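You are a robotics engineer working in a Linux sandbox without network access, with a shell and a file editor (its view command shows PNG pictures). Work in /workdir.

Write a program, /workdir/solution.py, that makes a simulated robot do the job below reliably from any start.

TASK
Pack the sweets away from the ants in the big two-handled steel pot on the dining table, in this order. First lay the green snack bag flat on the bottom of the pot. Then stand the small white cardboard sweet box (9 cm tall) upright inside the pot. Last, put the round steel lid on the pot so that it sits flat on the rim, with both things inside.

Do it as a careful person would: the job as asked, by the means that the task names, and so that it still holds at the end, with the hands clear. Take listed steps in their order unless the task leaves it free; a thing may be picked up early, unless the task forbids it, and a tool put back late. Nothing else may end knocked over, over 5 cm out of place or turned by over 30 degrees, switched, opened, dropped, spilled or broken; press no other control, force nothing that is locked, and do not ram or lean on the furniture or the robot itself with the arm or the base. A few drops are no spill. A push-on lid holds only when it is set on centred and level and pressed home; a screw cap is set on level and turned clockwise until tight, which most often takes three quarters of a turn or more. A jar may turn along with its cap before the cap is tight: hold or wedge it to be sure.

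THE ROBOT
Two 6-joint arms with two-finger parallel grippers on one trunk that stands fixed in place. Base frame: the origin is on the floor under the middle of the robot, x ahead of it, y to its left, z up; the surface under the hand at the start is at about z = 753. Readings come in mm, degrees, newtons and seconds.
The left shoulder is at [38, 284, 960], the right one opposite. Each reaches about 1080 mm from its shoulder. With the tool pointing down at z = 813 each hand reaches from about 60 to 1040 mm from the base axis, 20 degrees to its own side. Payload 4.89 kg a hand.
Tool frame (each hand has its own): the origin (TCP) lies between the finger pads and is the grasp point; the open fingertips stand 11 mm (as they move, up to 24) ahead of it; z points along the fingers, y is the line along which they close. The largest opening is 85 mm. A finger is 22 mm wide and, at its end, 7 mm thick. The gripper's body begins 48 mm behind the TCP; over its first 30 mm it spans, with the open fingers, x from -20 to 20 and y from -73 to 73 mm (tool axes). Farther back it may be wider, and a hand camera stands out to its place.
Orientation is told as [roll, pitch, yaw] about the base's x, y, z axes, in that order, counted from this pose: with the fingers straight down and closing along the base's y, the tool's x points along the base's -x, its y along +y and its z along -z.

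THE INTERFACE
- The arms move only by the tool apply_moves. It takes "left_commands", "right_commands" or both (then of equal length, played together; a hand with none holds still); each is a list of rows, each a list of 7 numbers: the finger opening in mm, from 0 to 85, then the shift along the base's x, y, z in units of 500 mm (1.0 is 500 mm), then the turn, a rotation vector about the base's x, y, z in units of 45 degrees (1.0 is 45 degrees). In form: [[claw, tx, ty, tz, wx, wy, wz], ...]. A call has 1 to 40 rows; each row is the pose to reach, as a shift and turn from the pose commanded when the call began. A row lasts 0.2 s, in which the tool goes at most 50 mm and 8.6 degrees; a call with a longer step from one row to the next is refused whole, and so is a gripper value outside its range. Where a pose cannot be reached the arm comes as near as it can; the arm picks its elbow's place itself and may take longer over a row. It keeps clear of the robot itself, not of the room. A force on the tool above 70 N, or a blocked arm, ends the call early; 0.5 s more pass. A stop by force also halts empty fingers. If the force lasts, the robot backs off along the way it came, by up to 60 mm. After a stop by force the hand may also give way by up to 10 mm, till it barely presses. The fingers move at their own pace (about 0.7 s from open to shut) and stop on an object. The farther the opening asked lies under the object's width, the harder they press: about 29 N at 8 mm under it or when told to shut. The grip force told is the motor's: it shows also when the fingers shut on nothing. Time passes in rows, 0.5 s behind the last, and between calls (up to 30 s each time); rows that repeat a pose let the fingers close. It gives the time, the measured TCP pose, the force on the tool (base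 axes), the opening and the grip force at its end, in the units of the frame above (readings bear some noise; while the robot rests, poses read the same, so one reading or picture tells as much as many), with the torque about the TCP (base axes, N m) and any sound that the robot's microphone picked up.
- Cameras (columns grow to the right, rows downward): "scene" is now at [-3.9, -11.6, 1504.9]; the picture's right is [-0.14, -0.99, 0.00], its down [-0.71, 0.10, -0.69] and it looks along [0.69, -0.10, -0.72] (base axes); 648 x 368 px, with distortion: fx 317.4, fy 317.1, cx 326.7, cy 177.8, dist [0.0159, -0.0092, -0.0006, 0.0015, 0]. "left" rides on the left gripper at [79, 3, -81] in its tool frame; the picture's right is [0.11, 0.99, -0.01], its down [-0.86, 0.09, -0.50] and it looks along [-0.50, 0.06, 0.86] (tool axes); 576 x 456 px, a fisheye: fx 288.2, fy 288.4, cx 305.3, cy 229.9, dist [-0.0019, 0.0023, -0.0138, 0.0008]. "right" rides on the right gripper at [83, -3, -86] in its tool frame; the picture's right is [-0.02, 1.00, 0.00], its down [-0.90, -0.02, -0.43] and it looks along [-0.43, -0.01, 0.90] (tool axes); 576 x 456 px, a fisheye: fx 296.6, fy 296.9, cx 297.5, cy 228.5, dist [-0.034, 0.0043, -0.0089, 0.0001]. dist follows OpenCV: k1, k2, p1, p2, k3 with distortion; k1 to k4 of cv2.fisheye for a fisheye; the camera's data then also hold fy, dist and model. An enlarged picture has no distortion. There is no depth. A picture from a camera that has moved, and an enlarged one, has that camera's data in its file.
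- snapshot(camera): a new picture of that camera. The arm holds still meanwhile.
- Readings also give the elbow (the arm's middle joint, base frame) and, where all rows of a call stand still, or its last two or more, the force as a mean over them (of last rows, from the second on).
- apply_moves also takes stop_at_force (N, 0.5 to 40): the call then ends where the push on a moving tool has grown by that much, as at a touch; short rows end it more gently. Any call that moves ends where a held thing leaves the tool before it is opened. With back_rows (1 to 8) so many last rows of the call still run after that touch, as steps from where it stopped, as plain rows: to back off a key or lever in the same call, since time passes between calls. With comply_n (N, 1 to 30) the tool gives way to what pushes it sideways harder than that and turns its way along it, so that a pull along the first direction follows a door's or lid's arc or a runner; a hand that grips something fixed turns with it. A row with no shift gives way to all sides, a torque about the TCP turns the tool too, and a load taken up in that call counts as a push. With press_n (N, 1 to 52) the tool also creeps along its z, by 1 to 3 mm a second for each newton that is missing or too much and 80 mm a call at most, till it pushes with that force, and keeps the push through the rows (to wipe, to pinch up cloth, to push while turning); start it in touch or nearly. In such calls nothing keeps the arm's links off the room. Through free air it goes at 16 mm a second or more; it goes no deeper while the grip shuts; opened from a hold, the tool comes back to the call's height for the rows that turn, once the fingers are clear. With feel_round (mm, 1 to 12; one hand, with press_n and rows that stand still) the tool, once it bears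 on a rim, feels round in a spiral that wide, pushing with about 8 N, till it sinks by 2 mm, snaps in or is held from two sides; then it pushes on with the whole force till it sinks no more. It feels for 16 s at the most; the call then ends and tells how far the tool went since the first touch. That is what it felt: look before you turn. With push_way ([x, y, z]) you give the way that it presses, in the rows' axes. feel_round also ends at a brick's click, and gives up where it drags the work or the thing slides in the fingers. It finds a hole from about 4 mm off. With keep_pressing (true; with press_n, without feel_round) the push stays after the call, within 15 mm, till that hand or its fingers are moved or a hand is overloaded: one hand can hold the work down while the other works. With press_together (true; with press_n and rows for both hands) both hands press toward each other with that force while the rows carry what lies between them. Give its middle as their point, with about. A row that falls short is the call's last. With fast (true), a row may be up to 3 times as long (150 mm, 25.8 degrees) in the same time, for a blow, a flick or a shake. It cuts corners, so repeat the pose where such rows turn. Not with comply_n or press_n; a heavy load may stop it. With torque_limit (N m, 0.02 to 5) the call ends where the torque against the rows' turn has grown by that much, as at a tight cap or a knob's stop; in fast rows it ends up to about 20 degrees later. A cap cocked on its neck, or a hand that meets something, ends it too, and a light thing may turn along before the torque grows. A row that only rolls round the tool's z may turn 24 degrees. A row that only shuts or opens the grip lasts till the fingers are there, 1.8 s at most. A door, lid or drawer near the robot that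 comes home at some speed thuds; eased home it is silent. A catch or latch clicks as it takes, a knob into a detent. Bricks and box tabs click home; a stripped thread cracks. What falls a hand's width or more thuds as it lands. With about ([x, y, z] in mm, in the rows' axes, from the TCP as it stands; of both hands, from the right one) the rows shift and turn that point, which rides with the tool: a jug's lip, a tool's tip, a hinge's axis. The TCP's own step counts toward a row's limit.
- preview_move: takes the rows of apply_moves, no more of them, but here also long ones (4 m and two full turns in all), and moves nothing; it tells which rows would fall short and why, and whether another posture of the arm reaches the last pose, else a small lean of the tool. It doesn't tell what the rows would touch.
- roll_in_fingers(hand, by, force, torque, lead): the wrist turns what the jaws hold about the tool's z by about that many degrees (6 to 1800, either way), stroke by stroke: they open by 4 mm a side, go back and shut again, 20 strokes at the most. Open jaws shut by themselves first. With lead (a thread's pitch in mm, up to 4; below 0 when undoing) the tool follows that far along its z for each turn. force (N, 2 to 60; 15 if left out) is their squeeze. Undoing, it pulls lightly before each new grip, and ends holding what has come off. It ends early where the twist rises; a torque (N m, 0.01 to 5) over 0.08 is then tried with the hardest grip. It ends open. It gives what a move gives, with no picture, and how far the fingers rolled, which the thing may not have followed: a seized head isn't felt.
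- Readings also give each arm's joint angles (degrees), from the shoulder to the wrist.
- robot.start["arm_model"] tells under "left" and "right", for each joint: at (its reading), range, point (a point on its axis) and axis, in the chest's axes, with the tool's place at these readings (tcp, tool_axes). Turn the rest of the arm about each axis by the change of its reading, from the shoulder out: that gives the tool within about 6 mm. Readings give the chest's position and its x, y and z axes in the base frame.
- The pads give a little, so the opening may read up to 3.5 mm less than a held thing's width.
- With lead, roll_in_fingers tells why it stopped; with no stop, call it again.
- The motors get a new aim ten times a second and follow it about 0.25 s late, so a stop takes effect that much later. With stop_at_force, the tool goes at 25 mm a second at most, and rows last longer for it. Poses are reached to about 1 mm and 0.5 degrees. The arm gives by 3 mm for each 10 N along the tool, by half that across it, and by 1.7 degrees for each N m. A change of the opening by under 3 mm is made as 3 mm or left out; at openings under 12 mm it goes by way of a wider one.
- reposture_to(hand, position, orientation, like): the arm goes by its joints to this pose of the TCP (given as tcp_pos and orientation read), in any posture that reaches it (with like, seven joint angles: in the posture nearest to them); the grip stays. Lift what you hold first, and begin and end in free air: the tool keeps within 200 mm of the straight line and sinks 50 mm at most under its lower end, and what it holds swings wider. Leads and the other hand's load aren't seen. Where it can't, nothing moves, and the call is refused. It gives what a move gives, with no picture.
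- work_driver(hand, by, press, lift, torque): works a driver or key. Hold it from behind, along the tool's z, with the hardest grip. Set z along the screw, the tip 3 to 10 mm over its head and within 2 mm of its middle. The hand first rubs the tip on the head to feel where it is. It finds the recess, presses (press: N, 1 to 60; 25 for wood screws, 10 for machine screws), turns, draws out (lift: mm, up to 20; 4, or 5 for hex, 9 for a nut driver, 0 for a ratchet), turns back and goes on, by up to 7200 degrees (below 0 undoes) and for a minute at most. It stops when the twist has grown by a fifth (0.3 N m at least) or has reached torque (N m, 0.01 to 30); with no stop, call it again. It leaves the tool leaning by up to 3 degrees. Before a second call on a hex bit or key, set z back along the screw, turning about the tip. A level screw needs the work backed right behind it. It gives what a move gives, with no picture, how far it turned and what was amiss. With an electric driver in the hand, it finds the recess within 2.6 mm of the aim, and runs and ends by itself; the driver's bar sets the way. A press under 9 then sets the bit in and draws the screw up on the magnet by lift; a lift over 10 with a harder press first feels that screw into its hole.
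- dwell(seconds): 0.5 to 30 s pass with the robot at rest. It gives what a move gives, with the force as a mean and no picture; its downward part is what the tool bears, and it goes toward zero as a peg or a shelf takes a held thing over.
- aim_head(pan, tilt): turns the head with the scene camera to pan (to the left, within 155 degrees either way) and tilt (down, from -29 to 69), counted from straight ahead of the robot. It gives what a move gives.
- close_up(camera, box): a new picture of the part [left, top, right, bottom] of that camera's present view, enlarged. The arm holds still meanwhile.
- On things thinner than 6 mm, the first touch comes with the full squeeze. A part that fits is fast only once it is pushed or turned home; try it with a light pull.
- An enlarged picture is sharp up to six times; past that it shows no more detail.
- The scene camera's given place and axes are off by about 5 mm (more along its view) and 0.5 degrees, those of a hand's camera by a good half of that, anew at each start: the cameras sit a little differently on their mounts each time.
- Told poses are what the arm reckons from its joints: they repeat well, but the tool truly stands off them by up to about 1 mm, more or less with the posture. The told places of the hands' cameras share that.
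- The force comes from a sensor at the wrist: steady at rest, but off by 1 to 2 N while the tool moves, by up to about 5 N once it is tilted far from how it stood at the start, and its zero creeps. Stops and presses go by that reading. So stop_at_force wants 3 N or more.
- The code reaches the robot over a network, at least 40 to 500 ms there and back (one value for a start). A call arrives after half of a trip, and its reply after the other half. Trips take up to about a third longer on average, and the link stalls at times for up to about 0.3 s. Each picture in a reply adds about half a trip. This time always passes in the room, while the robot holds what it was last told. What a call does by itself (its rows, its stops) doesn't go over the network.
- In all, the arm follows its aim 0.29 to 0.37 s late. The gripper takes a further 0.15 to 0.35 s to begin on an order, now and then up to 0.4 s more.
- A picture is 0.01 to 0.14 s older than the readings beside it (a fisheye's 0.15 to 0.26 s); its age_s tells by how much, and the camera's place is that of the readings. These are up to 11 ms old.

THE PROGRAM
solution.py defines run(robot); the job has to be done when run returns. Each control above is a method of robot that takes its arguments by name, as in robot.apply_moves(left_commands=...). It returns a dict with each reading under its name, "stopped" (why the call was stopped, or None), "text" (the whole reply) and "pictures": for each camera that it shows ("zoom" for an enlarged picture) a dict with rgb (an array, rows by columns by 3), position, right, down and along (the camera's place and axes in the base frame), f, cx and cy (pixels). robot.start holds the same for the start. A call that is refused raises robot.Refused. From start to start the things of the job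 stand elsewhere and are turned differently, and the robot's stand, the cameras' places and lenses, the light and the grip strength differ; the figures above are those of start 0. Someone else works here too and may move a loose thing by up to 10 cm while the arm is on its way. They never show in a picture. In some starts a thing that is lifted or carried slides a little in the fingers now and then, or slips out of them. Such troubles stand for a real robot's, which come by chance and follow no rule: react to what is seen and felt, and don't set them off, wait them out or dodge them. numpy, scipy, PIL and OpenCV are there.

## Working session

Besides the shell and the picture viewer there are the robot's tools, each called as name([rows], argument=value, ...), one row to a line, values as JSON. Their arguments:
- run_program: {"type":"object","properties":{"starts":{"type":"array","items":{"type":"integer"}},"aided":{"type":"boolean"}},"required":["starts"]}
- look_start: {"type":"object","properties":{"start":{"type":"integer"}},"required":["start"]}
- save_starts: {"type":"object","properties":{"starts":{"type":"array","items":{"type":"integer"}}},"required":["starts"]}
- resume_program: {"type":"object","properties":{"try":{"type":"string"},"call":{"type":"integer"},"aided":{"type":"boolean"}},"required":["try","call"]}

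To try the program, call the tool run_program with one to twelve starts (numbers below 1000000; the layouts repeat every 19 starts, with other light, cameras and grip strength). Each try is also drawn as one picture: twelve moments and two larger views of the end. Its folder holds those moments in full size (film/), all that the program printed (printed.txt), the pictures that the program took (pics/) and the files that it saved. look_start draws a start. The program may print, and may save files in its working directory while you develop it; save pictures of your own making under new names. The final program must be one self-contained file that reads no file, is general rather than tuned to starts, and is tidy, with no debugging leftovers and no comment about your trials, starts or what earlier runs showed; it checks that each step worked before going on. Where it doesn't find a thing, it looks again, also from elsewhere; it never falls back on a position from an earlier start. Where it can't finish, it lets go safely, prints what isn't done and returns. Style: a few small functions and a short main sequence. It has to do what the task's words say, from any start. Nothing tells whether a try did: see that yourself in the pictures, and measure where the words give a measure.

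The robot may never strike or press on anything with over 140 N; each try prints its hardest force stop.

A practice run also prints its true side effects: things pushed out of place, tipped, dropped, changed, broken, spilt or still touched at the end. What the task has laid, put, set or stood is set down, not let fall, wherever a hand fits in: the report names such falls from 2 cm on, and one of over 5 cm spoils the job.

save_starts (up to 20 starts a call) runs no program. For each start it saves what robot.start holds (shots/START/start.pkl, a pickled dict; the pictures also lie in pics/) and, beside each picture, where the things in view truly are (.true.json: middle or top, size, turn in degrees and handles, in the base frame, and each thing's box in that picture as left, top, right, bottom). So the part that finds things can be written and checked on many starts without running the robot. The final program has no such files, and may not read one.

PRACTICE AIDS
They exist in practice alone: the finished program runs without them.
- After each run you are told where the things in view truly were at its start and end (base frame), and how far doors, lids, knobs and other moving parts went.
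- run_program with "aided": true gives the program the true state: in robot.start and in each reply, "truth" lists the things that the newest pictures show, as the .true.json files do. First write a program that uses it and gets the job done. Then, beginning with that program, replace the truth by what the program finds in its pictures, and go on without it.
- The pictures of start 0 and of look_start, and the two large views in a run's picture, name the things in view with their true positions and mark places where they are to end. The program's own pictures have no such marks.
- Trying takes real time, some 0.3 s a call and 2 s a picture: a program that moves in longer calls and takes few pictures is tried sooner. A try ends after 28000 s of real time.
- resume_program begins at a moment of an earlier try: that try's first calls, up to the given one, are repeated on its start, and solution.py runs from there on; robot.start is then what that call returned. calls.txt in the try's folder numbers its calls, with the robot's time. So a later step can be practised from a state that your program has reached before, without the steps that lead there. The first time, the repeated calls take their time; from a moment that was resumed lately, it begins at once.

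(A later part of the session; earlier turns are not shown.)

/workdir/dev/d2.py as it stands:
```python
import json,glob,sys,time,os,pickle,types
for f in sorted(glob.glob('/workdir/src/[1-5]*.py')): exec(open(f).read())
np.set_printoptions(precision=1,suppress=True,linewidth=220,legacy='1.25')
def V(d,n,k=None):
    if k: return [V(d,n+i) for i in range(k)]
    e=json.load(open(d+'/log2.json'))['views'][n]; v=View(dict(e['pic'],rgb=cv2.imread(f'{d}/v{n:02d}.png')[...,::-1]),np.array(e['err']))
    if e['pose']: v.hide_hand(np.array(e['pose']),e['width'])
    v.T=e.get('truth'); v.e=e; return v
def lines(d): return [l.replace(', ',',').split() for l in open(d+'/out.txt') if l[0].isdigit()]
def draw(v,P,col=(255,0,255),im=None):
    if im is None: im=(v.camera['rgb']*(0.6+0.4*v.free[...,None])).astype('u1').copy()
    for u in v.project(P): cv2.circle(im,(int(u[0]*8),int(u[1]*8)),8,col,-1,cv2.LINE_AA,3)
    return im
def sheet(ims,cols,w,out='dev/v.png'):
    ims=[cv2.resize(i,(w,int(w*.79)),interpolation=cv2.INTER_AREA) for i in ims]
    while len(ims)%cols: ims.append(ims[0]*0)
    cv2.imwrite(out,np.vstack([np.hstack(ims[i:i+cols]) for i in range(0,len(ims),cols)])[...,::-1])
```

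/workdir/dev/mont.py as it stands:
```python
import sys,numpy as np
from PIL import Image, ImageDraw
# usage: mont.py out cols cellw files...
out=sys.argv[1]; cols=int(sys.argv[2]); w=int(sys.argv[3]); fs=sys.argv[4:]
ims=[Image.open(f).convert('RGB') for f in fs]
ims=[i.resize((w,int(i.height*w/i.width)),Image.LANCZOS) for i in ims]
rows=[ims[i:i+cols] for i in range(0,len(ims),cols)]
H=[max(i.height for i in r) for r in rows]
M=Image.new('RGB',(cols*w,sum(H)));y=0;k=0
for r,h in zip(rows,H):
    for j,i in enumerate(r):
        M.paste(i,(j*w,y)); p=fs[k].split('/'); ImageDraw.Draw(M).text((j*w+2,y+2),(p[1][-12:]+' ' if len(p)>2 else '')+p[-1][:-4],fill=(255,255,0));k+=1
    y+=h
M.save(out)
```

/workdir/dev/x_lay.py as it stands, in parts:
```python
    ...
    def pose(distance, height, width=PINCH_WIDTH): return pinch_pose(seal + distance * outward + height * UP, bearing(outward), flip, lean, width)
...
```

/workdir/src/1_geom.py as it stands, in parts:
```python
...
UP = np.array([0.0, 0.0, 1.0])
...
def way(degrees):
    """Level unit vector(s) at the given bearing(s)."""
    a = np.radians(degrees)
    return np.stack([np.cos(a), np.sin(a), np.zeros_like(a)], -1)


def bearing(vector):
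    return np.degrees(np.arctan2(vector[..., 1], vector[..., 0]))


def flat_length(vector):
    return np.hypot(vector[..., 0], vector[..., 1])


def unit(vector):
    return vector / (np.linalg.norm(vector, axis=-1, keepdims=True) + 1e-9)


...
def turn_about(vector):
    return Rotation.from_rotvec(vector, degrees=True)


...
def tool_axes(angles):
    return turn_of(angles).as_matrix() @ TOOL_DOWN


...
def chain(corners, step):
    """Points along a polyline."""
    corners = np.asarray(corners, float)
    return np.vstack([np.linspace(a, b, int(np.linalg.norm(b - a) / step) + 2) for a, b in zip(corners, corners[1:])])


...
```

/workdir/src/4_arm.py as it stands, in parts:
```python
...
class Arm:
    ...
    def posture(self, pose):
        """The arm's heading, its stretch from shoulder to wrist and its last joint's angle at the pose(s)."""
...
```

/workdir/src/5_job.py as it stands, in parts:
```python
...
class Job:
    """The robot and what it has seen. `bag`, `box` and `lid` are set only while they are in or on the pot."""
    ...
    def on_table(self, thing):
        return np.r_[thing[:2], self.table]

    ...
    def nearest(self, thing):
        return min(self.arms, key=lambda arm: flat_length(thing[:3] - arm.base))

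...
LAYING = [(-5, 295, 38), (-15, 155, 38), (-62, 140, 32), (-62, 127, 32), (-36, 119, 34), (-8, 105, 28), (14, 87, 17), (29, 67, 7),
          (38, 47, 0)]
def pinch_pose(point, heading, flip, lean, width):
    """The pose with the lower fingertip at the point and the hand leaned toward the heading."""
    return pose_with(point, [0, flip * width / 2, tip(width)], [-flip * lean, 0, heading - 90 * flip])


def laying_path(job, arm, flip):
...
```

run_program(starts=[38,41,44,45,48,57,60,56,50,52], aided=true)

```text
start 38: the program ran to its end; ended at 51 s after 16 calls; force stops 0; side effects: none; picture: runs/021_start38/film.png
truly, at the start (base frame, mm): coconut candy bag middle [526.0, -121.0, 767.0]; sweet box middle [564.0, -243.0, 798.0], turned -96.0 degrees; pot lid middle [572.0, 138.0, 774.0], turned 72.0 degrees; stock pot middle [852.0, -3.0, 828.0], turned 73.0 degrees; vitamin tub middle [742.0, -351.0, 931.0], turned 133.0 degrees; tea box middle [492.0, -390.0, 795.0], turned 57.0 degrees; milk powder tin middle [746.0, -354.0, 831.0], turned 132.0 degrees; small glass middle [483.0, -463.0, 796.0], turned 76.0 degrees
truly, at the end (base frame, mm): coconut candy bag middle [867.0, -6.0, 772.0]; stock pot top [852.0, -3.0, 758.0], turned 73.0 degrees; sweet box middle [564.0, -243.0, 798.0], turned -96.0 degrees; pot lid middle [572.0, 138.0, 774.0], turned 72.0 degrees; stock pot middle [852.0, -3.0, 828.0], turned 73.0 degrees; tea glass middle [793.0, -218.0, 808.0], turned 101.0 degrees; vitamin tub middle [742.0, -351.0, 931.0], turned 133.0 degrees; milk powder tin middle [746.0, -354.0, 831.0], turned 132.0 degrees; china spoon middle [1042.0, -253.0, 759.0], turned -29.0 degrees; rice tub middle [1225.0, 23.0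, 801.0], turned 99.0 degrees

start 41: the program ran to its end; ended at 47 s after 16 calls; force stops 0; side effects: none; picture: runs/021_start41/film.png
truly, at the start (base frame, mm): coconut candy bag middle [479.0, -9.0, 770.0]; sweet box middle [458.0, -116.0, 799.0], turned 163.0 degrees; pot lid middle [507.0, 264.0, 778.0], turned 95.0 degrees; stock pot middle [781.0, 158.0, 831.0], turned 99.0 degrees; vitamin tub middle [638.0, -179.0, 928.0], turned 145.0 degrees; milk powder tin middle [642.0, -182.0, 833.0], turned 144.0 degrees; tea box middle [471.0, -284.0, 796.0], turned 112.0 degrees; small glass middle [477.0, -353.0, 799.0], turned 83.0 degrees; tea glass middle [739.0, -69.0, 811.0], turned 82.0 degrees
truly, at the end (base frame, mm): coconut candy bag middle [779.0, 137.0, 778.0]; stock pot top [781.0, 158.0, 761.0], turned 99.0 degrees; sweet box middle [458.0, -116.0, 799.0], turned 163.0 degrees; pot lid middle [507.0, 264.0, 778.0], turned 95.0 degrees; stock pot middle [781.0, 158.0, 831.0], turned 99.0 degrees; tea glass middle [739.0, -69.0, 811.0], turned 82.0 degrees; vitamin tub middle [638.0, -179.0, 928.0], turned 145.0 degrees; milk powder tin middle [642.0, -182.0, 833.0], turned 144.0 degrees; small glass middle [477.0, -353.0, 799.0], turned 83.0 degrees; rice tub middle [1157.0, 216.0, 809.0], turned 105.0 degrees; tea box middle [471.0, -284.0, 796.0], turned 112.0 degrees; omelette plate middle [889.0, -191.0, 769.0], turned 96.0 degrees

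start 44: the program ran to its end; ended at 46 s after 16 calls; force stops 0; side effects: none; picture: runs/021_start44/film.png
truly, at the start (base frame, mm): coconut candy bag middle [592.0, -93.0, 765.0]; sweet box middle [602.0, -301.0, 796.0], turned 155.0 degrees; pot lid middle [644.0, 152.0, 773.0], turned 108.0 degrees; stock pot middle [901.0, 41.0, 826.0], turned 74.0 degrees; vitamin tub middle [725.0, -321.0, 924.0], turned 88.0 degrees; tea box middle [556.0, -370.0, 794.0], turned 94.0 degrees; milk powder tin middle [724.0, -326.0, 828.0], turned 88.0 degrees; small glass middle [562.0, -436.0, 794.0], turned 78.0 degrees; tea glass middle [823.0, -242.0, 806.0], turned 114.0 degrees
truly, at the end (base frame, mm): coconut candy bag middle [902.0, 33.0, 773.0]; stock pot top [901.0, 41.0, 756.0], turned 74.0 degrees; sweet box middle [602.0, -301.0, 796.0], turned 155.0 degrees; pot lid middle [644.0, 152.0, 773.0], turned 108.0 degrees; stock pot middle [901.0, 41.0, 826.0], turned 74.0 degrees; tea glass middle [823.0, -242.0, 806.0], turned 114.0 degrees; vitamin tub middle [725.0, -321.0, 924.0], turned 88.0 degrees; small glass middle [562.0, -436.0, 794.0], turned 78.0 degrees; tea box middle [556.0, -370.0, 794.0], turned 94.0 degrees; rice tub middle [1286.0, 76.0, 803.0], turned 101.0 degrees; milk powder tin middle [724.0, -326.0, 828.0], turned 88.0 degrees

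start 45: the program ran to its end; ended at 46 s after 16 calls; force stops 0; side effects: none; picture: runs/021_start45/film.png
truly, at the start (base frame, mm): coconut candy bag middle [484.0, -205.0, 770.0]; sweet box middle [460.0, -342.0, 800.0], turned -74.0 degrees; pot lid middle [531.0, 47.0, 778.0], turned 79.0 degrees; stock pot middle [806.0, -58.0, 831.0], turned 98.0 degrees; vitamin tub middle [594.0, -426.0, 936.0], turned 138.0 degrees; milk powder tin middle [598.0, -429.0, 836.0], turned 138.0 degrees; tea box middle [450.0, -483.0, 798.0], turned 94.0 degrees; tea glass middle [761.0, -313.0, 811.0], turned 125.0 degrees; small glass middle [476.0, -548.0, 799.0], turned 107.0 degrees
truly, at the end (base frame, mm): coconut candy bag middle [823.0, -52.0, 775.0]; stock pot top [806.0, -58.0, 761.0], turned 98.0 degrees; sweet box middle [460.0, -342.0, 800.0], turned -74.0 degrees; pot lid middle [531.0, 47.0, 778.0], turned 79.0 degrees; stock pot middle [806.0, -58.0, 831.0], turned 98.0 degrees; tea glass middle [761.0, -313.0, 811.0], turned 125.0 degrees; rice tub middle [1176.0, -29.0, 805.0], turned 101.0 degrees; vitamin tub middle [594.0, -426.0, 936.0], turned 138.0 degrees; omelette plate middle [879.0, -416.0, 770.0], turned 92.0 degrees

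start 48: the program crashed; ended at 27 s after 9 calls; force stops 0; side effects: fifth chair is still touched; snack bag is still touched; picture: runs/021_start48/film.png
truly, at the start (base frame, mm): coconut candy bag middle [573.0, -169.0, 755.0]; sweet box middle [686.0, -242.0, 783.0], turned -155.0 degrees; pot lid middle [605.0, 99.0, 763.0], turned 107.0 degrees; stock pot middle [875.0, 8.0, 816.0], turned 103.0 degrees; vitamin tub middle [817.0, -376.0, 916.0], turned 137.0 degrees; tea box middle [569.0, -447.0, 781.0], turned 106.0 degrees; tea glass middle [796.0, -231.0, 796.0], turned 138.0 degrees
truly, at the end (base frame, mm): coconut candy bag middle [909.0, -28.0, 893.0]; sweet box middle [686.0, -242.0, 783.0], turned -155.0 degrees; pot lid middle [605.0, 99.0, 763.0], turned 107.0 degrees; stock pot middle [875.0, 8.0, 816.0], turned 103.0 degrees; tea glass middle [796.0, -231.0, 796.0], turned 138.0 degrees; vitamin tub middle [817.0, -376.0, 916.0], turned 137.0 degrees; milk powder tin middle [820.0, -379.0, 819.0], turned 137.0 degrees; rice tub middle [1246.0, 69.0, 792.0], turned 107.0 degrees; omelette plate middle [986.0, -343.0, 755.0], turned 98.0 degrees; tea box middle [569.0, -447.0, 781.0], turned 106.0 degrees; small glass middle [595.0, -513.0, 784.0], turned 94.0 degrees
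Traceback (most recent call last):
  File "solution.py", line 921, in run
    arm.move(lowered, laying[0], step=15); snap((130,40,470,380))
    ~~~~~~~~^^^^^^^^^^^^^^^^^^^^^^^^^^^^^
  File "solution.py", line 507, in move
    require(self.glide(*goals, **options), f'the {self.name} hand met something on its way')
    ~~~~~~~^^^^^^^^^^^^^^^^^^^^^^^^^^^^^^^^^^^^^^^^^^^^^^^^^^^^^^^^^^^^^^^^^^^^^^^^^^^^^^^^^
  File "solution.py", line 39, in require
    raise Trouble(trouble)
<run_path>.Trouble: the left hand met something on its way

start 57: the program ran to its end; ended at 47 s after 16 calls; force stops 0; side effects: none; picture: runs/021_start57/film.png
truly, at the start (base frame, mm): coconut candy bag middle [526.0, -121.0, 767.0]; sweet box middle [564.0, -243.0, 798.0], turned -96.0 degrees; pot lid middle [572.0, 138.0, 774.0], turned 72.0 degrees; stock pot middle [852.0, -3.0, 828.0], turned 73.0 degrees; vitamin tub middle [743.0, -350.0, 931.0], turned 133.0 degrees; milk powder tin middle [746.0, -354.0, 831.0], turned 132.0 degrees; tea glass middle [793.0, -217.0, 808.0], turned 101.0 degrees; tea box middle [492.0, -390.0, 795.0], turned 57.0 degrees; small glass middle [483.0, -463.0, 796.0], turned 76.0 degrees; omelette plate middle [900.0, -388.0, 765.0], turned 30.0 degrees
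truly, at the end (base frame, mm): coconut candy bag middle [876.0, -7.0, 772.0]; stock pot top [852.0, -3.0, 758.0], turned 73.0 degrees; sweet box middle [564.0, -243.0, 798.0], turned -96.0 degrees; pot lid middle [572.0, 138.0, 774.0], turned 72.0 degrees; stock pot middle [852.0, -3.0, 828.0], turned 73.0 degrees; tea glass middle [793.0, -217.0, 808.0], turned 101.0 degrees; vitamin tub middle [743.0, -350.0, 931.0], turned 133.0 degrees; milk powder tin middle [746.0, -354.0, 831.0], turned 132.0 degrees; china spoon middle [1042.0, -252.0, 759.0], turned -29.0 degrees; rice tub middle [1225.0, 23.0, 801.0], turned 99.0 degrees

start 60: the program ran to its end; ended at 45 s after 16 calls; force stops 0; side effects: none; picture: runs/021_start60/film.png
truly, at the start (base frame, mm): coconut candy bag middle [479.0, -9.0, 770.0]; sweet box middle [458.0, -116.0, 799.0], turned 163.0 degrees; pot lid middle [507.0, 264.0, 778.0], turned 95.0 degrees; stock pot middle [781.0, 158.0, 831.0], turned 99.0 degrees; vitamin tub middle [638.0, -179.0, 928.0], turned 145.0 degrees; milk powder tin middle [642.0, -182.0, 833.0], turned 144.0 degrees; tea box middle [471.0, -284.0, 796.0], turned 112.0 degrees; tea glass middle [739.0, -69.0, 811.0], turned 82.0 degrees; small glass middle [477.0, -353.0, 799.0], turned 83.0 degrees
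truly, at the end (base frame, mm): coconut candy bag middle [790.0, 150.0, 775.0]; stock pot top [781.0, 158.0, 761.0], turned 99.0 degrees; sweet box middle [458.0, -116.0, 799.0], turned 163.0 degrees; pot lid middle [507.0, 264.0, 778.0], turned 95.0 degrees; stock pot middle [781.0, 158.0, 831.0], turned 99.0 degrees; tea glass middle [739.0, -69.0, 811.0], turned 82.0 degrees; vitamin tub middle [638.0, -179.0, 928.0], turned 145.0 degrees; milk powder tin middle [642.0, -182.0, 833.0], turned 144.0 degrees; small glass middle [477.0, -353.0, 799.0], turned 83.0 degrees; rice tub middle [1157.0, 216.0, 809.0], turned 105.0 degrees; tea box middle [471.0, -284.0, 796.0], turned 112.0 degrees; omelette plate middle [889.0, -191.0, 769.0], turned 96.0 degrees

start 56: the program ran to its end; ended at 47 s after 16 calls; force stops 0; side effects: none; picture: runs/021_start56/film.png
truly, at the start (base frame, mm): coconut candy bag middle [616.0, 7.0, 769.0]; sweet box middle [672.0, -122.0, 797.0], turned 56.0 degrees; pot lid middle [648.0, 254.0, 776.0], turned 85.0 degrees; stock pot middle [910.0, 166.0, 830.0], turned 101.0 degrees; vitamin tub middle [806.0, -220.0, 938.0], turned 137.0 degrees; tea box middle [608.0, -261.0, 795.0], turned 158.0 degrees; small glass middle [613.0, -338.0, 798.0], turned 83.0 degrees; milk powder tin middle [810.0, -223.0, 836.0], turned 137.0 degrees; tea glass middle [873.0, -55.0, 810.0], turned 105.0 degrees
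truly, at the end (base frame, mm): coconut candy bag middle [910.0, 160.0, 776.0]; stock pot top [910.0, 166.0, 760.0], turned 101.0 degrees; sweet box middle [672.0, -122.0, 797.0], turned 56.0 degrees; pot lid middle [648.0, 254.0, 776.0], turned 85.0 degrees; stock pot middle [910.0, 166.0, 830.0], turned 101.0 degrees; tea glass middle [873.0, -55.0, 810.0], turned 105.0 degrees; vitamin tub middle [806.0, -220.0, 938.0], turned 137.0 degrees; china spoon middle [1143.0, -62.0, 761.0], turned -41.0 degrees; milk powder tin middle [810.0, -223.0, 836.0], turned 137.0 degrees; omelette plate middle [1025.0, -177.0, 768.0], turned 96.0 degrees; rice tub middle [1295.0, 228.0, 803.0], turned 105.0 degrees

start 50: the program crashed; ended at 30 s after 9 calls; force stops 0; side effects: fifth chair is still touched; snack bag is still touched; picture: runs/021_start50/film.png
truly, at the start (base frame, mm): coconut candy bag middle [502.0, -108.0, 757.0]; sweet box middle [528.0, -318.0, 785.0], turned 65.0 degrees; pot lid middle [526.0, 144.0, 764.0], turned 96.0 degrees; stock pot middle [800.0, 57.0, 818.0], turned 77.0 degrees; vitamin tub middle [658.0, -333.0, 919.0], turned 73.0 degrees; milk powder tin middle [656.0, -338.0, 821.0], turned 72.0 degrees; tea glass middle [773.0, -177.0, 798.0], turned 98.0 degrees; tea box middle [488.0, -388.0, 782.0], turned 98.0 degrees; small glass middle [542.0, -442.0, 785.0], turned 33.0 degrees; omelette plate middle [898.0, -277.0, 757.0], turned 91.0 degrees
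truly, at the end (base frame, mm): coconut candy bag middle [839.0, 29.0, 876.0]; sweet box middle [528.0, -318.0, 785.0], turned 65.0 degrees; pot lid middle [526.0, 144.0, 764.0], turned 96.0 degrees; stock pot middle [800.0, 57.0, 818.0], turned 77.0 degrees; tea glass middle [773.0, -177.0, 798.0], turned 98.0 degrees; vitamin tub middle [658.0, -333.0, 919.0], turned 73.0 degrees; omelette plate middle [898.0, -277.0, 757.0], turned 91.0 degrees; tea box middle [488.0, -388.0, 782.0], turned 98.0 degrees; rice tub middle [1181.0, 113.0, 791.0], turned 105.0 degrees; small glass middle [542.0, -442.0, 785.0], turned 33.0 degrees; china spoon middle [1053.0, -223.0, 750.0], turned -36.0 degrees; milk powder tin middle [656.0, -338.0, 821.0], turned 72.0 degrees
Traceback (most recent call last):
  File "solution.py", line 921, in run
    arm.move(lowered, laying[0], step=15); snap((130,40,470,380))
    ~~~~~~~~^^^^^^^^^^^^^^^^^^^^^^^^^^^^^
  File "solution.py", line 507, in move
    require(self.glide(*goals, **options), f'the {self.name} hand met something on its way')
    ~~~~~~~^^^^^^^^^^^^^^^^^^^^^^^^^^^^^^^^^^^^^^^^^^^^^^^^^^^^^^^^^^^^^^^^^^^^^^^^^^^^^^^^^
  File "solution.py", line 39, in require
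    raise Trouble(trouble)
<run_path>.Trouble: the left hand met something on its way

start 52: the program ran to its end; ended at 43 s after 16 calls; force stops 0; side effects: none; picture: runs/021_start52/film.png
truly, at the start (base frame, mm): coconut candy bag middle [493.0, -21.0, 765.0]; sweet box middle [548.0, -168.0, 796.0], turned -97.0 degrees; pot lid middle [511.0, 235.0, 773.0], turned 101.0 degrees; stock pot middle [815.0, 142.0, 826.0], turned 95.0 degrees; vitamin tub middle [648.0, -241.0, 931.0], turned 92.0 degrees; milk powder tin middle [648.0, -245.0, 831.0], turned 92.0 degrees; tea box middle [483.0, -298.0, 793.0], turned 118.0 degrees; small glass middle [517.0, -361.0, 794.0], turned 63.0 degrees; tea glass middle [787.0, -92.0, 806.0], turned 55.0 degrees
truly, at the end (base frame, mm): coconut candy bag middle [804.0, 126.0, 772.0]; stock pot top [815.0, 142.0, 756.0], turned 95.0 degrees; sweet box middle [548.0, -168.0, 796.0], turned -97.0 degrees; pot lid middle [511.0, 235.0, 773.0], turned 101.0 degrees; stock pot middle [815.0, 142.0, 826.0], turned 95.0 degrees; tea glass middle [787.0, -92.0, 806.0], turned 55.0 degrees; vitamin tub middle [648.0, -241.0, 931.0], turned 92.0 degrees; rice tub middle [1173.0, 195.0, 799.0], turned 105.0 degrees; small glass middle [517.0, -361.0, 794.0], turned 63.0 degrees; tea box middle [483.0, -298.0, 793.0], turned 118.0 degrees; omelette plate middle [900.0, -208.0, 765.0], turned 96.0 degrees; china spoon middle [1058.0, -117.0, 758.0], turned -36.0 degrees
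```

```bash
cd /workdir && for d in runs/021_*; do echo ${d#*_} $(cat $d/out.txt | tr -s ' ' | sed 's/\.//g'); done; python3 dev/mont.py dev/v.png 5 280 runs/021_*/c2.png
```

```text
start38 f43 mid [ -8 12 -50] far [ -8 80 -101] [-11 78 -90] => top 31 [-12 10 14] [24 10 7 13]
start41 f36 mid [ 2 -10 -52] far [-18 -66 -96] [ -4 -72 -82] => top 38 [-5 20 17] [29 24 16 23]
start44 f20 mid [ -9 3 -48] far [ -11 -49 -118] [ -21 61 -112] => top 39 [-4 7 17] [31 13 17 27]
start45 f0 mid [ -9 2 -54] far [ -25 -52 -120] [ -25 57 -120] => top 28 [-18 2 14] [19 19 17 17]
start48
start50
start52 f12 mid [-10 4 -55] far [ -33 -43 -125] [ -20 65 -116] => top 39 [ 5 19 16] [28 13 11 27]
start56 f36 mid [-40 -1 20] far [ 24 -48 -8] [19 52 -7] => top 37 [-2 6 16] [29 16 15 29]
start57 f14 mid [ -3 20 -53] far [ 8 89 -105] [ 12 81 -84] => top 28 [-19 15 14] [16 23 1 23]
start60 f33 mid [-10 2 -54] far [ -30 -51 -121] [ -25 58 -119] => top 28 [-11 4 14] [22 17 17 16]
```

View /workdir/dev/v.png

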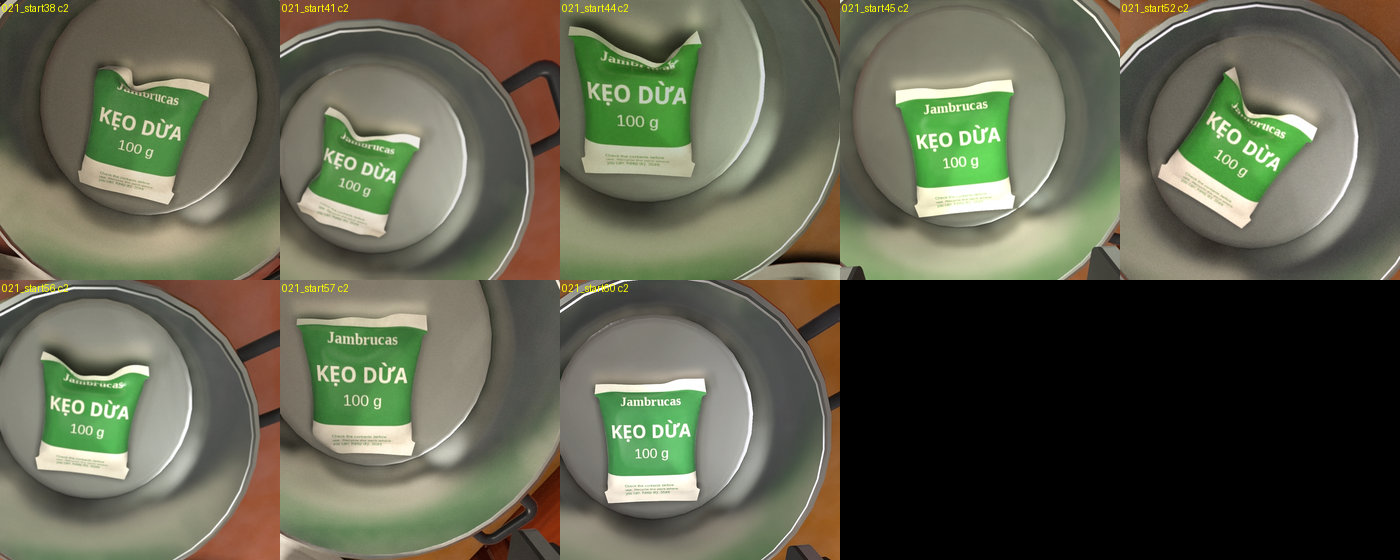

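```bash
cd /workdir && python3 dev/mont.py dev/v.png 2 700 $(ls runs/021_start48/film/* | tail -1) $(ls runs/021_start50/film/* | tail -1) $(ls runs/021_start48/film/* | sed -n 3p) $(ls runs/021_start50/film/* | sed -n 3p); python3 - <<'E'
import json,glob,pickle
seen={}
for f in glob.glob('runs/0[12]*/log2.json'):
    for e in json.load(open(f))['views']:
        for k,t in (e.get('truth') or {}).items():
            if 'chair' in k: seen[(int(f.split('start')[1].split('/')[0])%19,k)]=t
for k in sorted(seen): print(k,seen[k])
s=pickle.load(open('shots/0/start.pkl','rb')); print(s['arm_model']['left'])
E
```

```text
(0, 'dining chair') {'name': 'dining chair', 'centre': [836.0, 100.0, 505.0], 'size': [407.0, 487.0, 1005.0], 'yaw': -1.0, 'tilt': 0, 'foot_top_z': [3.0, 1008.0]}
(2, 'dining chair') {'name': 'dining chair', 'centre': [810.0, 134.0, 499.0], 'size': [407.0, 487.0, 1005.0], 'yaw': 3.0, 'tilt': 0, 'foot_top_z': [-4.0, 1001.0]}
(3, 'dining chair') {'name': 'dining chair', 'centre': [762.0, 248.0, 509.0], 'size': [407.0, 487.0, 1005.0], 'yaw': 5.0, 'tilt': 0, 'foot_top_z': [6.0, 1011.0]}
(5, 'dining chair') {'name': 'dining chair', 'centre': [895.0, -27.0, 506.0], 'size': [407.0, 487.0, 1005.0], 'yaw': -6.0, 'tilt': 0, 'foot_top_z': [3.0, 1008.0]}
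(6, 'dining chair') {'name': 'dining chair', 'centre': [895.0, 139.0, 504.0], 'size': [407.0, 487.0, 1005.0], 'yaw': 1.0, 'tilt': 0, 'foot_top_z': [1.0, 1006.0]}
(10, 'dining chair') {'name': 'dining chair', 'centre': [851.0, 93.0, 494.0], 'size': [407.0, 487.0, 1005.0], 'yaw': 7.0, 'tilt': 0, 'foot_top_z': [-9.0, 996.0]}
(11, 'dining chair') {'name': 'dining chair', 'centre': [812.0, -45.0, 508.0], 'size': [407.0, 487.0, 1005.0], 'yaw': -6.0, 'tilt': 0, 'foot_top_z': [6.0, 1011.0]}
(12, 'dining chair') {'name': 'dining chair', 'centre': [787.0, 146.0, 495.0], 'size': [407.0, 487.0, 1005.0], 'yaw': 5.0, 'tilt': 0, 'foot_top_z': [-7.0, 998.0]}
(14, 'dining chair') {'name': 'dining chair', 'centre': [779.0, 232.0, 504.0], 'size': [407.0, 487.0, 1005.0], 'yaw': 5.0, 'tilt': 0, 'foot_top_z': [1.0, 1006.0]}
(15, 'dining chair') {'name': 'dining chair', 'centre': [841.0, 121.0, 498.0], 'size': [407.0, 487.0, 1005.0], 'yaw': 4.0, 'tilt': 0, 'foot_top_z': [-5.0, 1000.0]}
(16, 'dining chair') {'name': 'dining chair', 'centre': [800.0, 190.0, 494.0], 'size': [407.0, 487.0, 1005.0], 'yaw': 5.0, 'tilt': 0, 'foot_top_z': [-9.0, 996.0]}
(17, 'dining chair') {'name': 'dining chair', 'centre': [786.0, 21.0, 505.0], 'size': [407.0, 487.0, 1005.0], 'yaw': -1.0, 'tilt': 0, 'foot_top_z': [2.0, 1007.0]}
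(18, 'dining chair') {'name': 'dining chair', 'centre': [900.0, 262.0, 507.0], 'size': [407.0, 487.0, 1005.0], 'yaw': 5.0, 'tilt': 0, 'foot_top_z': [5.0, 1010.0]}
{'at': [9.27, 7.35, 0.0, 81.5, 88.86, 90.01, 9.34], 'range': [[-170.0, 170.0], [-95.0, 112.0], [0.0, 0.0], [2.0, 164.0], [-66.0, 273.0], [-170.0, 170.0], [-175.0, 175.0]], 'point': [[60.0, 420.0, 0.0], [37.8, 283.8, 0.0], [37.8, 283.8, 0.0], [112.6, 404.3, 421.5], [499.4, 341.2, 429.3], [478.9, 215.8, 429.3], [577.6, 199.7, 329.3]], 'axis': [[0.0, 0.0, -1.0], [0.1612, 0.9869, 0.0], [0.0, 0.0, 0.0], [0.1612, 0.9869, 0.0], [-0.1612, -0.9869, 0.0], [0.9869, -0.1612, 0.0002], [-0.0002, -0.0001, 1.0]], 'slides': [False, False, False, False, False, False, False], 'tcp': [577.6, 199.7, 187.3], 'tool_axes': [[-1.0, -0.0012, -0.0002], [-0.0012, 1.0, 0.0001], [0.0002, 0.0001, -1.0]]}
```

View /workdir/dev/v.png

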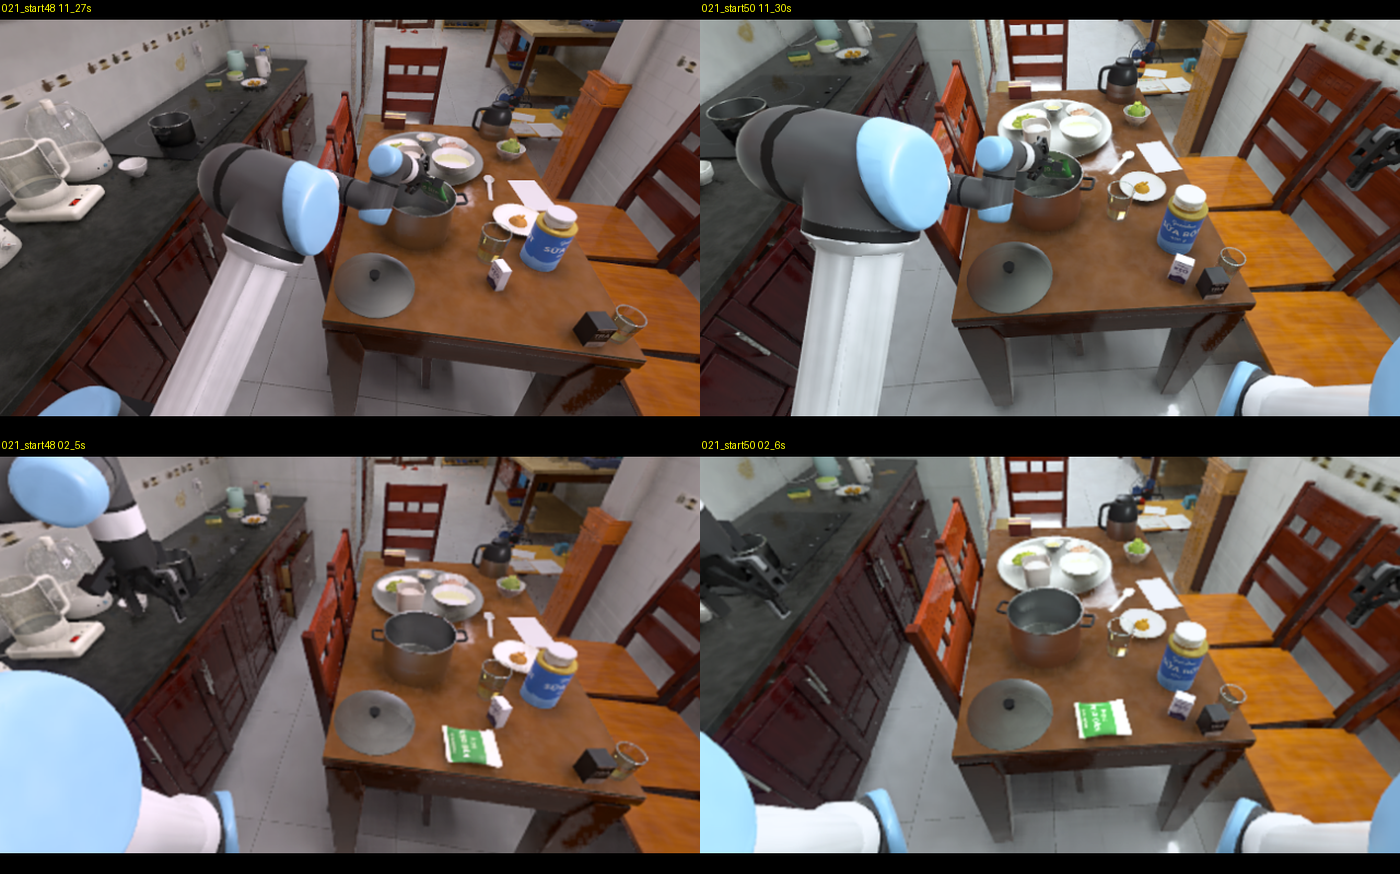

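```bash
cd /workdir/dev && cat > chair.py <<'E'
from d2 import *
np.set_printoptions(precision=0)
st=pickle.load(open('../shots/0/start.pkl','rb')); R=types.SimpleNamespace(start=st); job=Job(R); A={a.name:a for a in job.arms}
TR={}
for s in range(19):
    TR[s]={}
    for f in glob.glob(f'../shots/{s}/pics/*.true.json'):
        T=json.load(open(f)); TR[s].update({t['name']:t for t in T if 'centre' in t})
for f in glob.glob('../runs/0[12]*/log2.json'):
    for e in json.load(open(f))['views']:
        for k,t in (e.get('truth') or {}).items():
            if 'chair' in k or 'tub' in k or 'tin' in k: TR[int(f.split('start')[1].split('/')[0])%19].setdefault(k,t)
def links(arm,pose):
    h=arm.posture(pose)[0]; z=tool_axes(pose[3:])[:,2]; across=way(h+90); link=unit(np.cross(z,across)); W=pose[:3]-242*z; P5=W-100*link; P4=P5+127*arm.side*across
    return chain([W,P5,P4,P4+15*arm.side*across],15)
def clear(s,arm,pose):
    P=links(arm,pose); c=TR[s].get('dining chair'); r=[999,999]
    if c:
        q=turn_about(-c['yaw']*UP).apply(P-c['centre']); lo,hi=np.array([-204,200,0]),np.array([204,244,503])
        r[0]=np.linalg.norm(q-np.clip(q,lo,hi),axis=1).min()-42
    c=TR[s]['vitamin tub']; d=P-c['centre']; r[1]=np.hypot(np.maximum(flat_length(d)-45,0),np.maximum(P[:,2]-c['foot_top_z'][1],0)).min()-42
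    return np.array(r)
if __name__=='__main__':
  for s in range(19):
    p=TR[s]['stock pot']; job.table=p['foot_top_z'][0]; job.pot=np.r_[p['centre'][:2],job.table+150,118]; o=[]
    for path in ([(-40,153,55)],[(-62, 127, 38),(-36,119,38),(-8,103,38)],[(-62, 127, 45),(-36,119,45),(-8,103,42)]):
        LAYING[:]=path
        o.append([int(min(clear(s,a,q)[i] for q in laying_path(job,a,1))) for i,a in enumerate(job.arms)])
    C=np.array(TR[s]['coconut candy bag']['corners']); m=C[np.argsort(-C[:,1])[:2]].mean(0); outward=unit((m-C.mean(0))*[1,1,0])
    g=pinch_pose(job.on_table(m)+5*UP,bearing(outward),1,52,32)
    print(s,job.nearest(job.pot).name,'lay(left-chair,right-tin)',o,'pinch',clear(s,A['left'],g)[0].round(),clear(s,A['right'],g)[1].round())
E
python3 chair.py
```

```text
Traceback (most recent call last):
  File "/workdir/dev/chair.py", line 25, in <module>
    p=TR[s]['stock pot']; job.table=p['foot_top_z'][0]; job.pot=np.r_[p['centre'][:2],job.table+150,118]; o=[]
      ~~~~~^^^^^^^^^^^^^
KeyError: 'stock pot'
```

```bash
cd /workdir/dev && head -c 300 ../shots/3/pics/000_scene.true.json; echo; sed -i "s/T=json.load(open(f)); TR/T=json.load(open(f)); T=T if isinstance(T,list) else T['things']; TR/" chair.py && python3 chair.py
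```

```text
{"time_s": 0.0, "things": [{"name": "coconut candy bag", "centre": [479.0, -9.0, 770.0], "corners": [[417.0, 53.0, 773.0], [433.0, -82.0, 773.0], [541.0, -70.0, 773.0], [526.0, 65.0, 772.0]], "top_z": 784.0, "box": [359, 216, 400, 248]}, {"name": "stock pot", "top": [781.0, 158.0, 761.0], "size": [1
0 right lay(left-chair,right-tin) [[27, 46], [31, 61], [26, 53]] pinch 119.0 301.0
1 left lay(left-chair,right-tin) [[999, 15], [999, 37], [999, 20]] pinch 999.0 244.0
2 left lay(left-chair,right-tin) [[3, 94], [7, 106], [2, 98]] pinch 105.0 327.0
3 left lay(left-chair,right-tin) [[23, 7], [27, 32], [22, 13]] pinch 139.0 234.0
4 left lay(left-chair,right-tin) [[999, 51], [999, 67], [999, 52]] pinch 999.0 267.0
5 right lay(left-chair,right-tin) [[12, 57], [16, 71], [11, 63]] pinch 111.0 285.0
6 left lay(left-chair,right-tin) [[27, 45], [31, 62], [26, 48]] pinch 128.0 271.0
7 right lay(left-chair,right-tin) [[999, 58], [999, 73], [999, 59]] pinch 999.0 256.0
8 right lay(left-chair,right-tin) [[999, 72], [999, 85], [999, 76]] pinch 999.0 296.0
9 left lay(left-chair,right-tin) [[999, 54], [999, 67], [999, 55]] pinch 999.0 276.0
10 left lay(left-chair,right-tin) [[-7, 103], [-3, 114], [-9, 107]] pinch 74.0 320.0
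11 right lay(left-chair,right-tin) [[17, 66], [21, 80], [15, 72]] pinch 93.0 304.0
12 left lay(left-chair,right-tin) [[2, 58], [6, 74], [1, 61]] pinch 97.0 279.0
13 right lay(left-chair,right-tin) [[999, 37], [999, 54], [999, 44]] pinch 999.0 249.0
14 left lay(left-chair,right-tin) [[23, 46], [27, 61], [23, 45]] pinch 133.0 274.0
15 left lay(left-chair,right-tin) [[10, 50], [14, 67], [8, 55]] pinch 97.0 270.0
16 left lay(left-chair,right-tin) [[22, 39], [27, 58], [21, 43]] pinch 117.0 278.0
17 right lay(left-chair,right-tin) [[13, 56], [17, 73], [11, 62]] pinch 82.0 292.0
18 left lay(left-chair,right-tin) [[38, 52], [42, 55], [38, 54]] pinch 147.0 294.0
```

```bash
cd /workdir && python3 dev/mont.py dev/v.png 4 340 $(for c in 0 1; do for s in 44 52 56 60; do echo runs/021_start$s/c$c.png; done; done)
```

```text
(no output)
```

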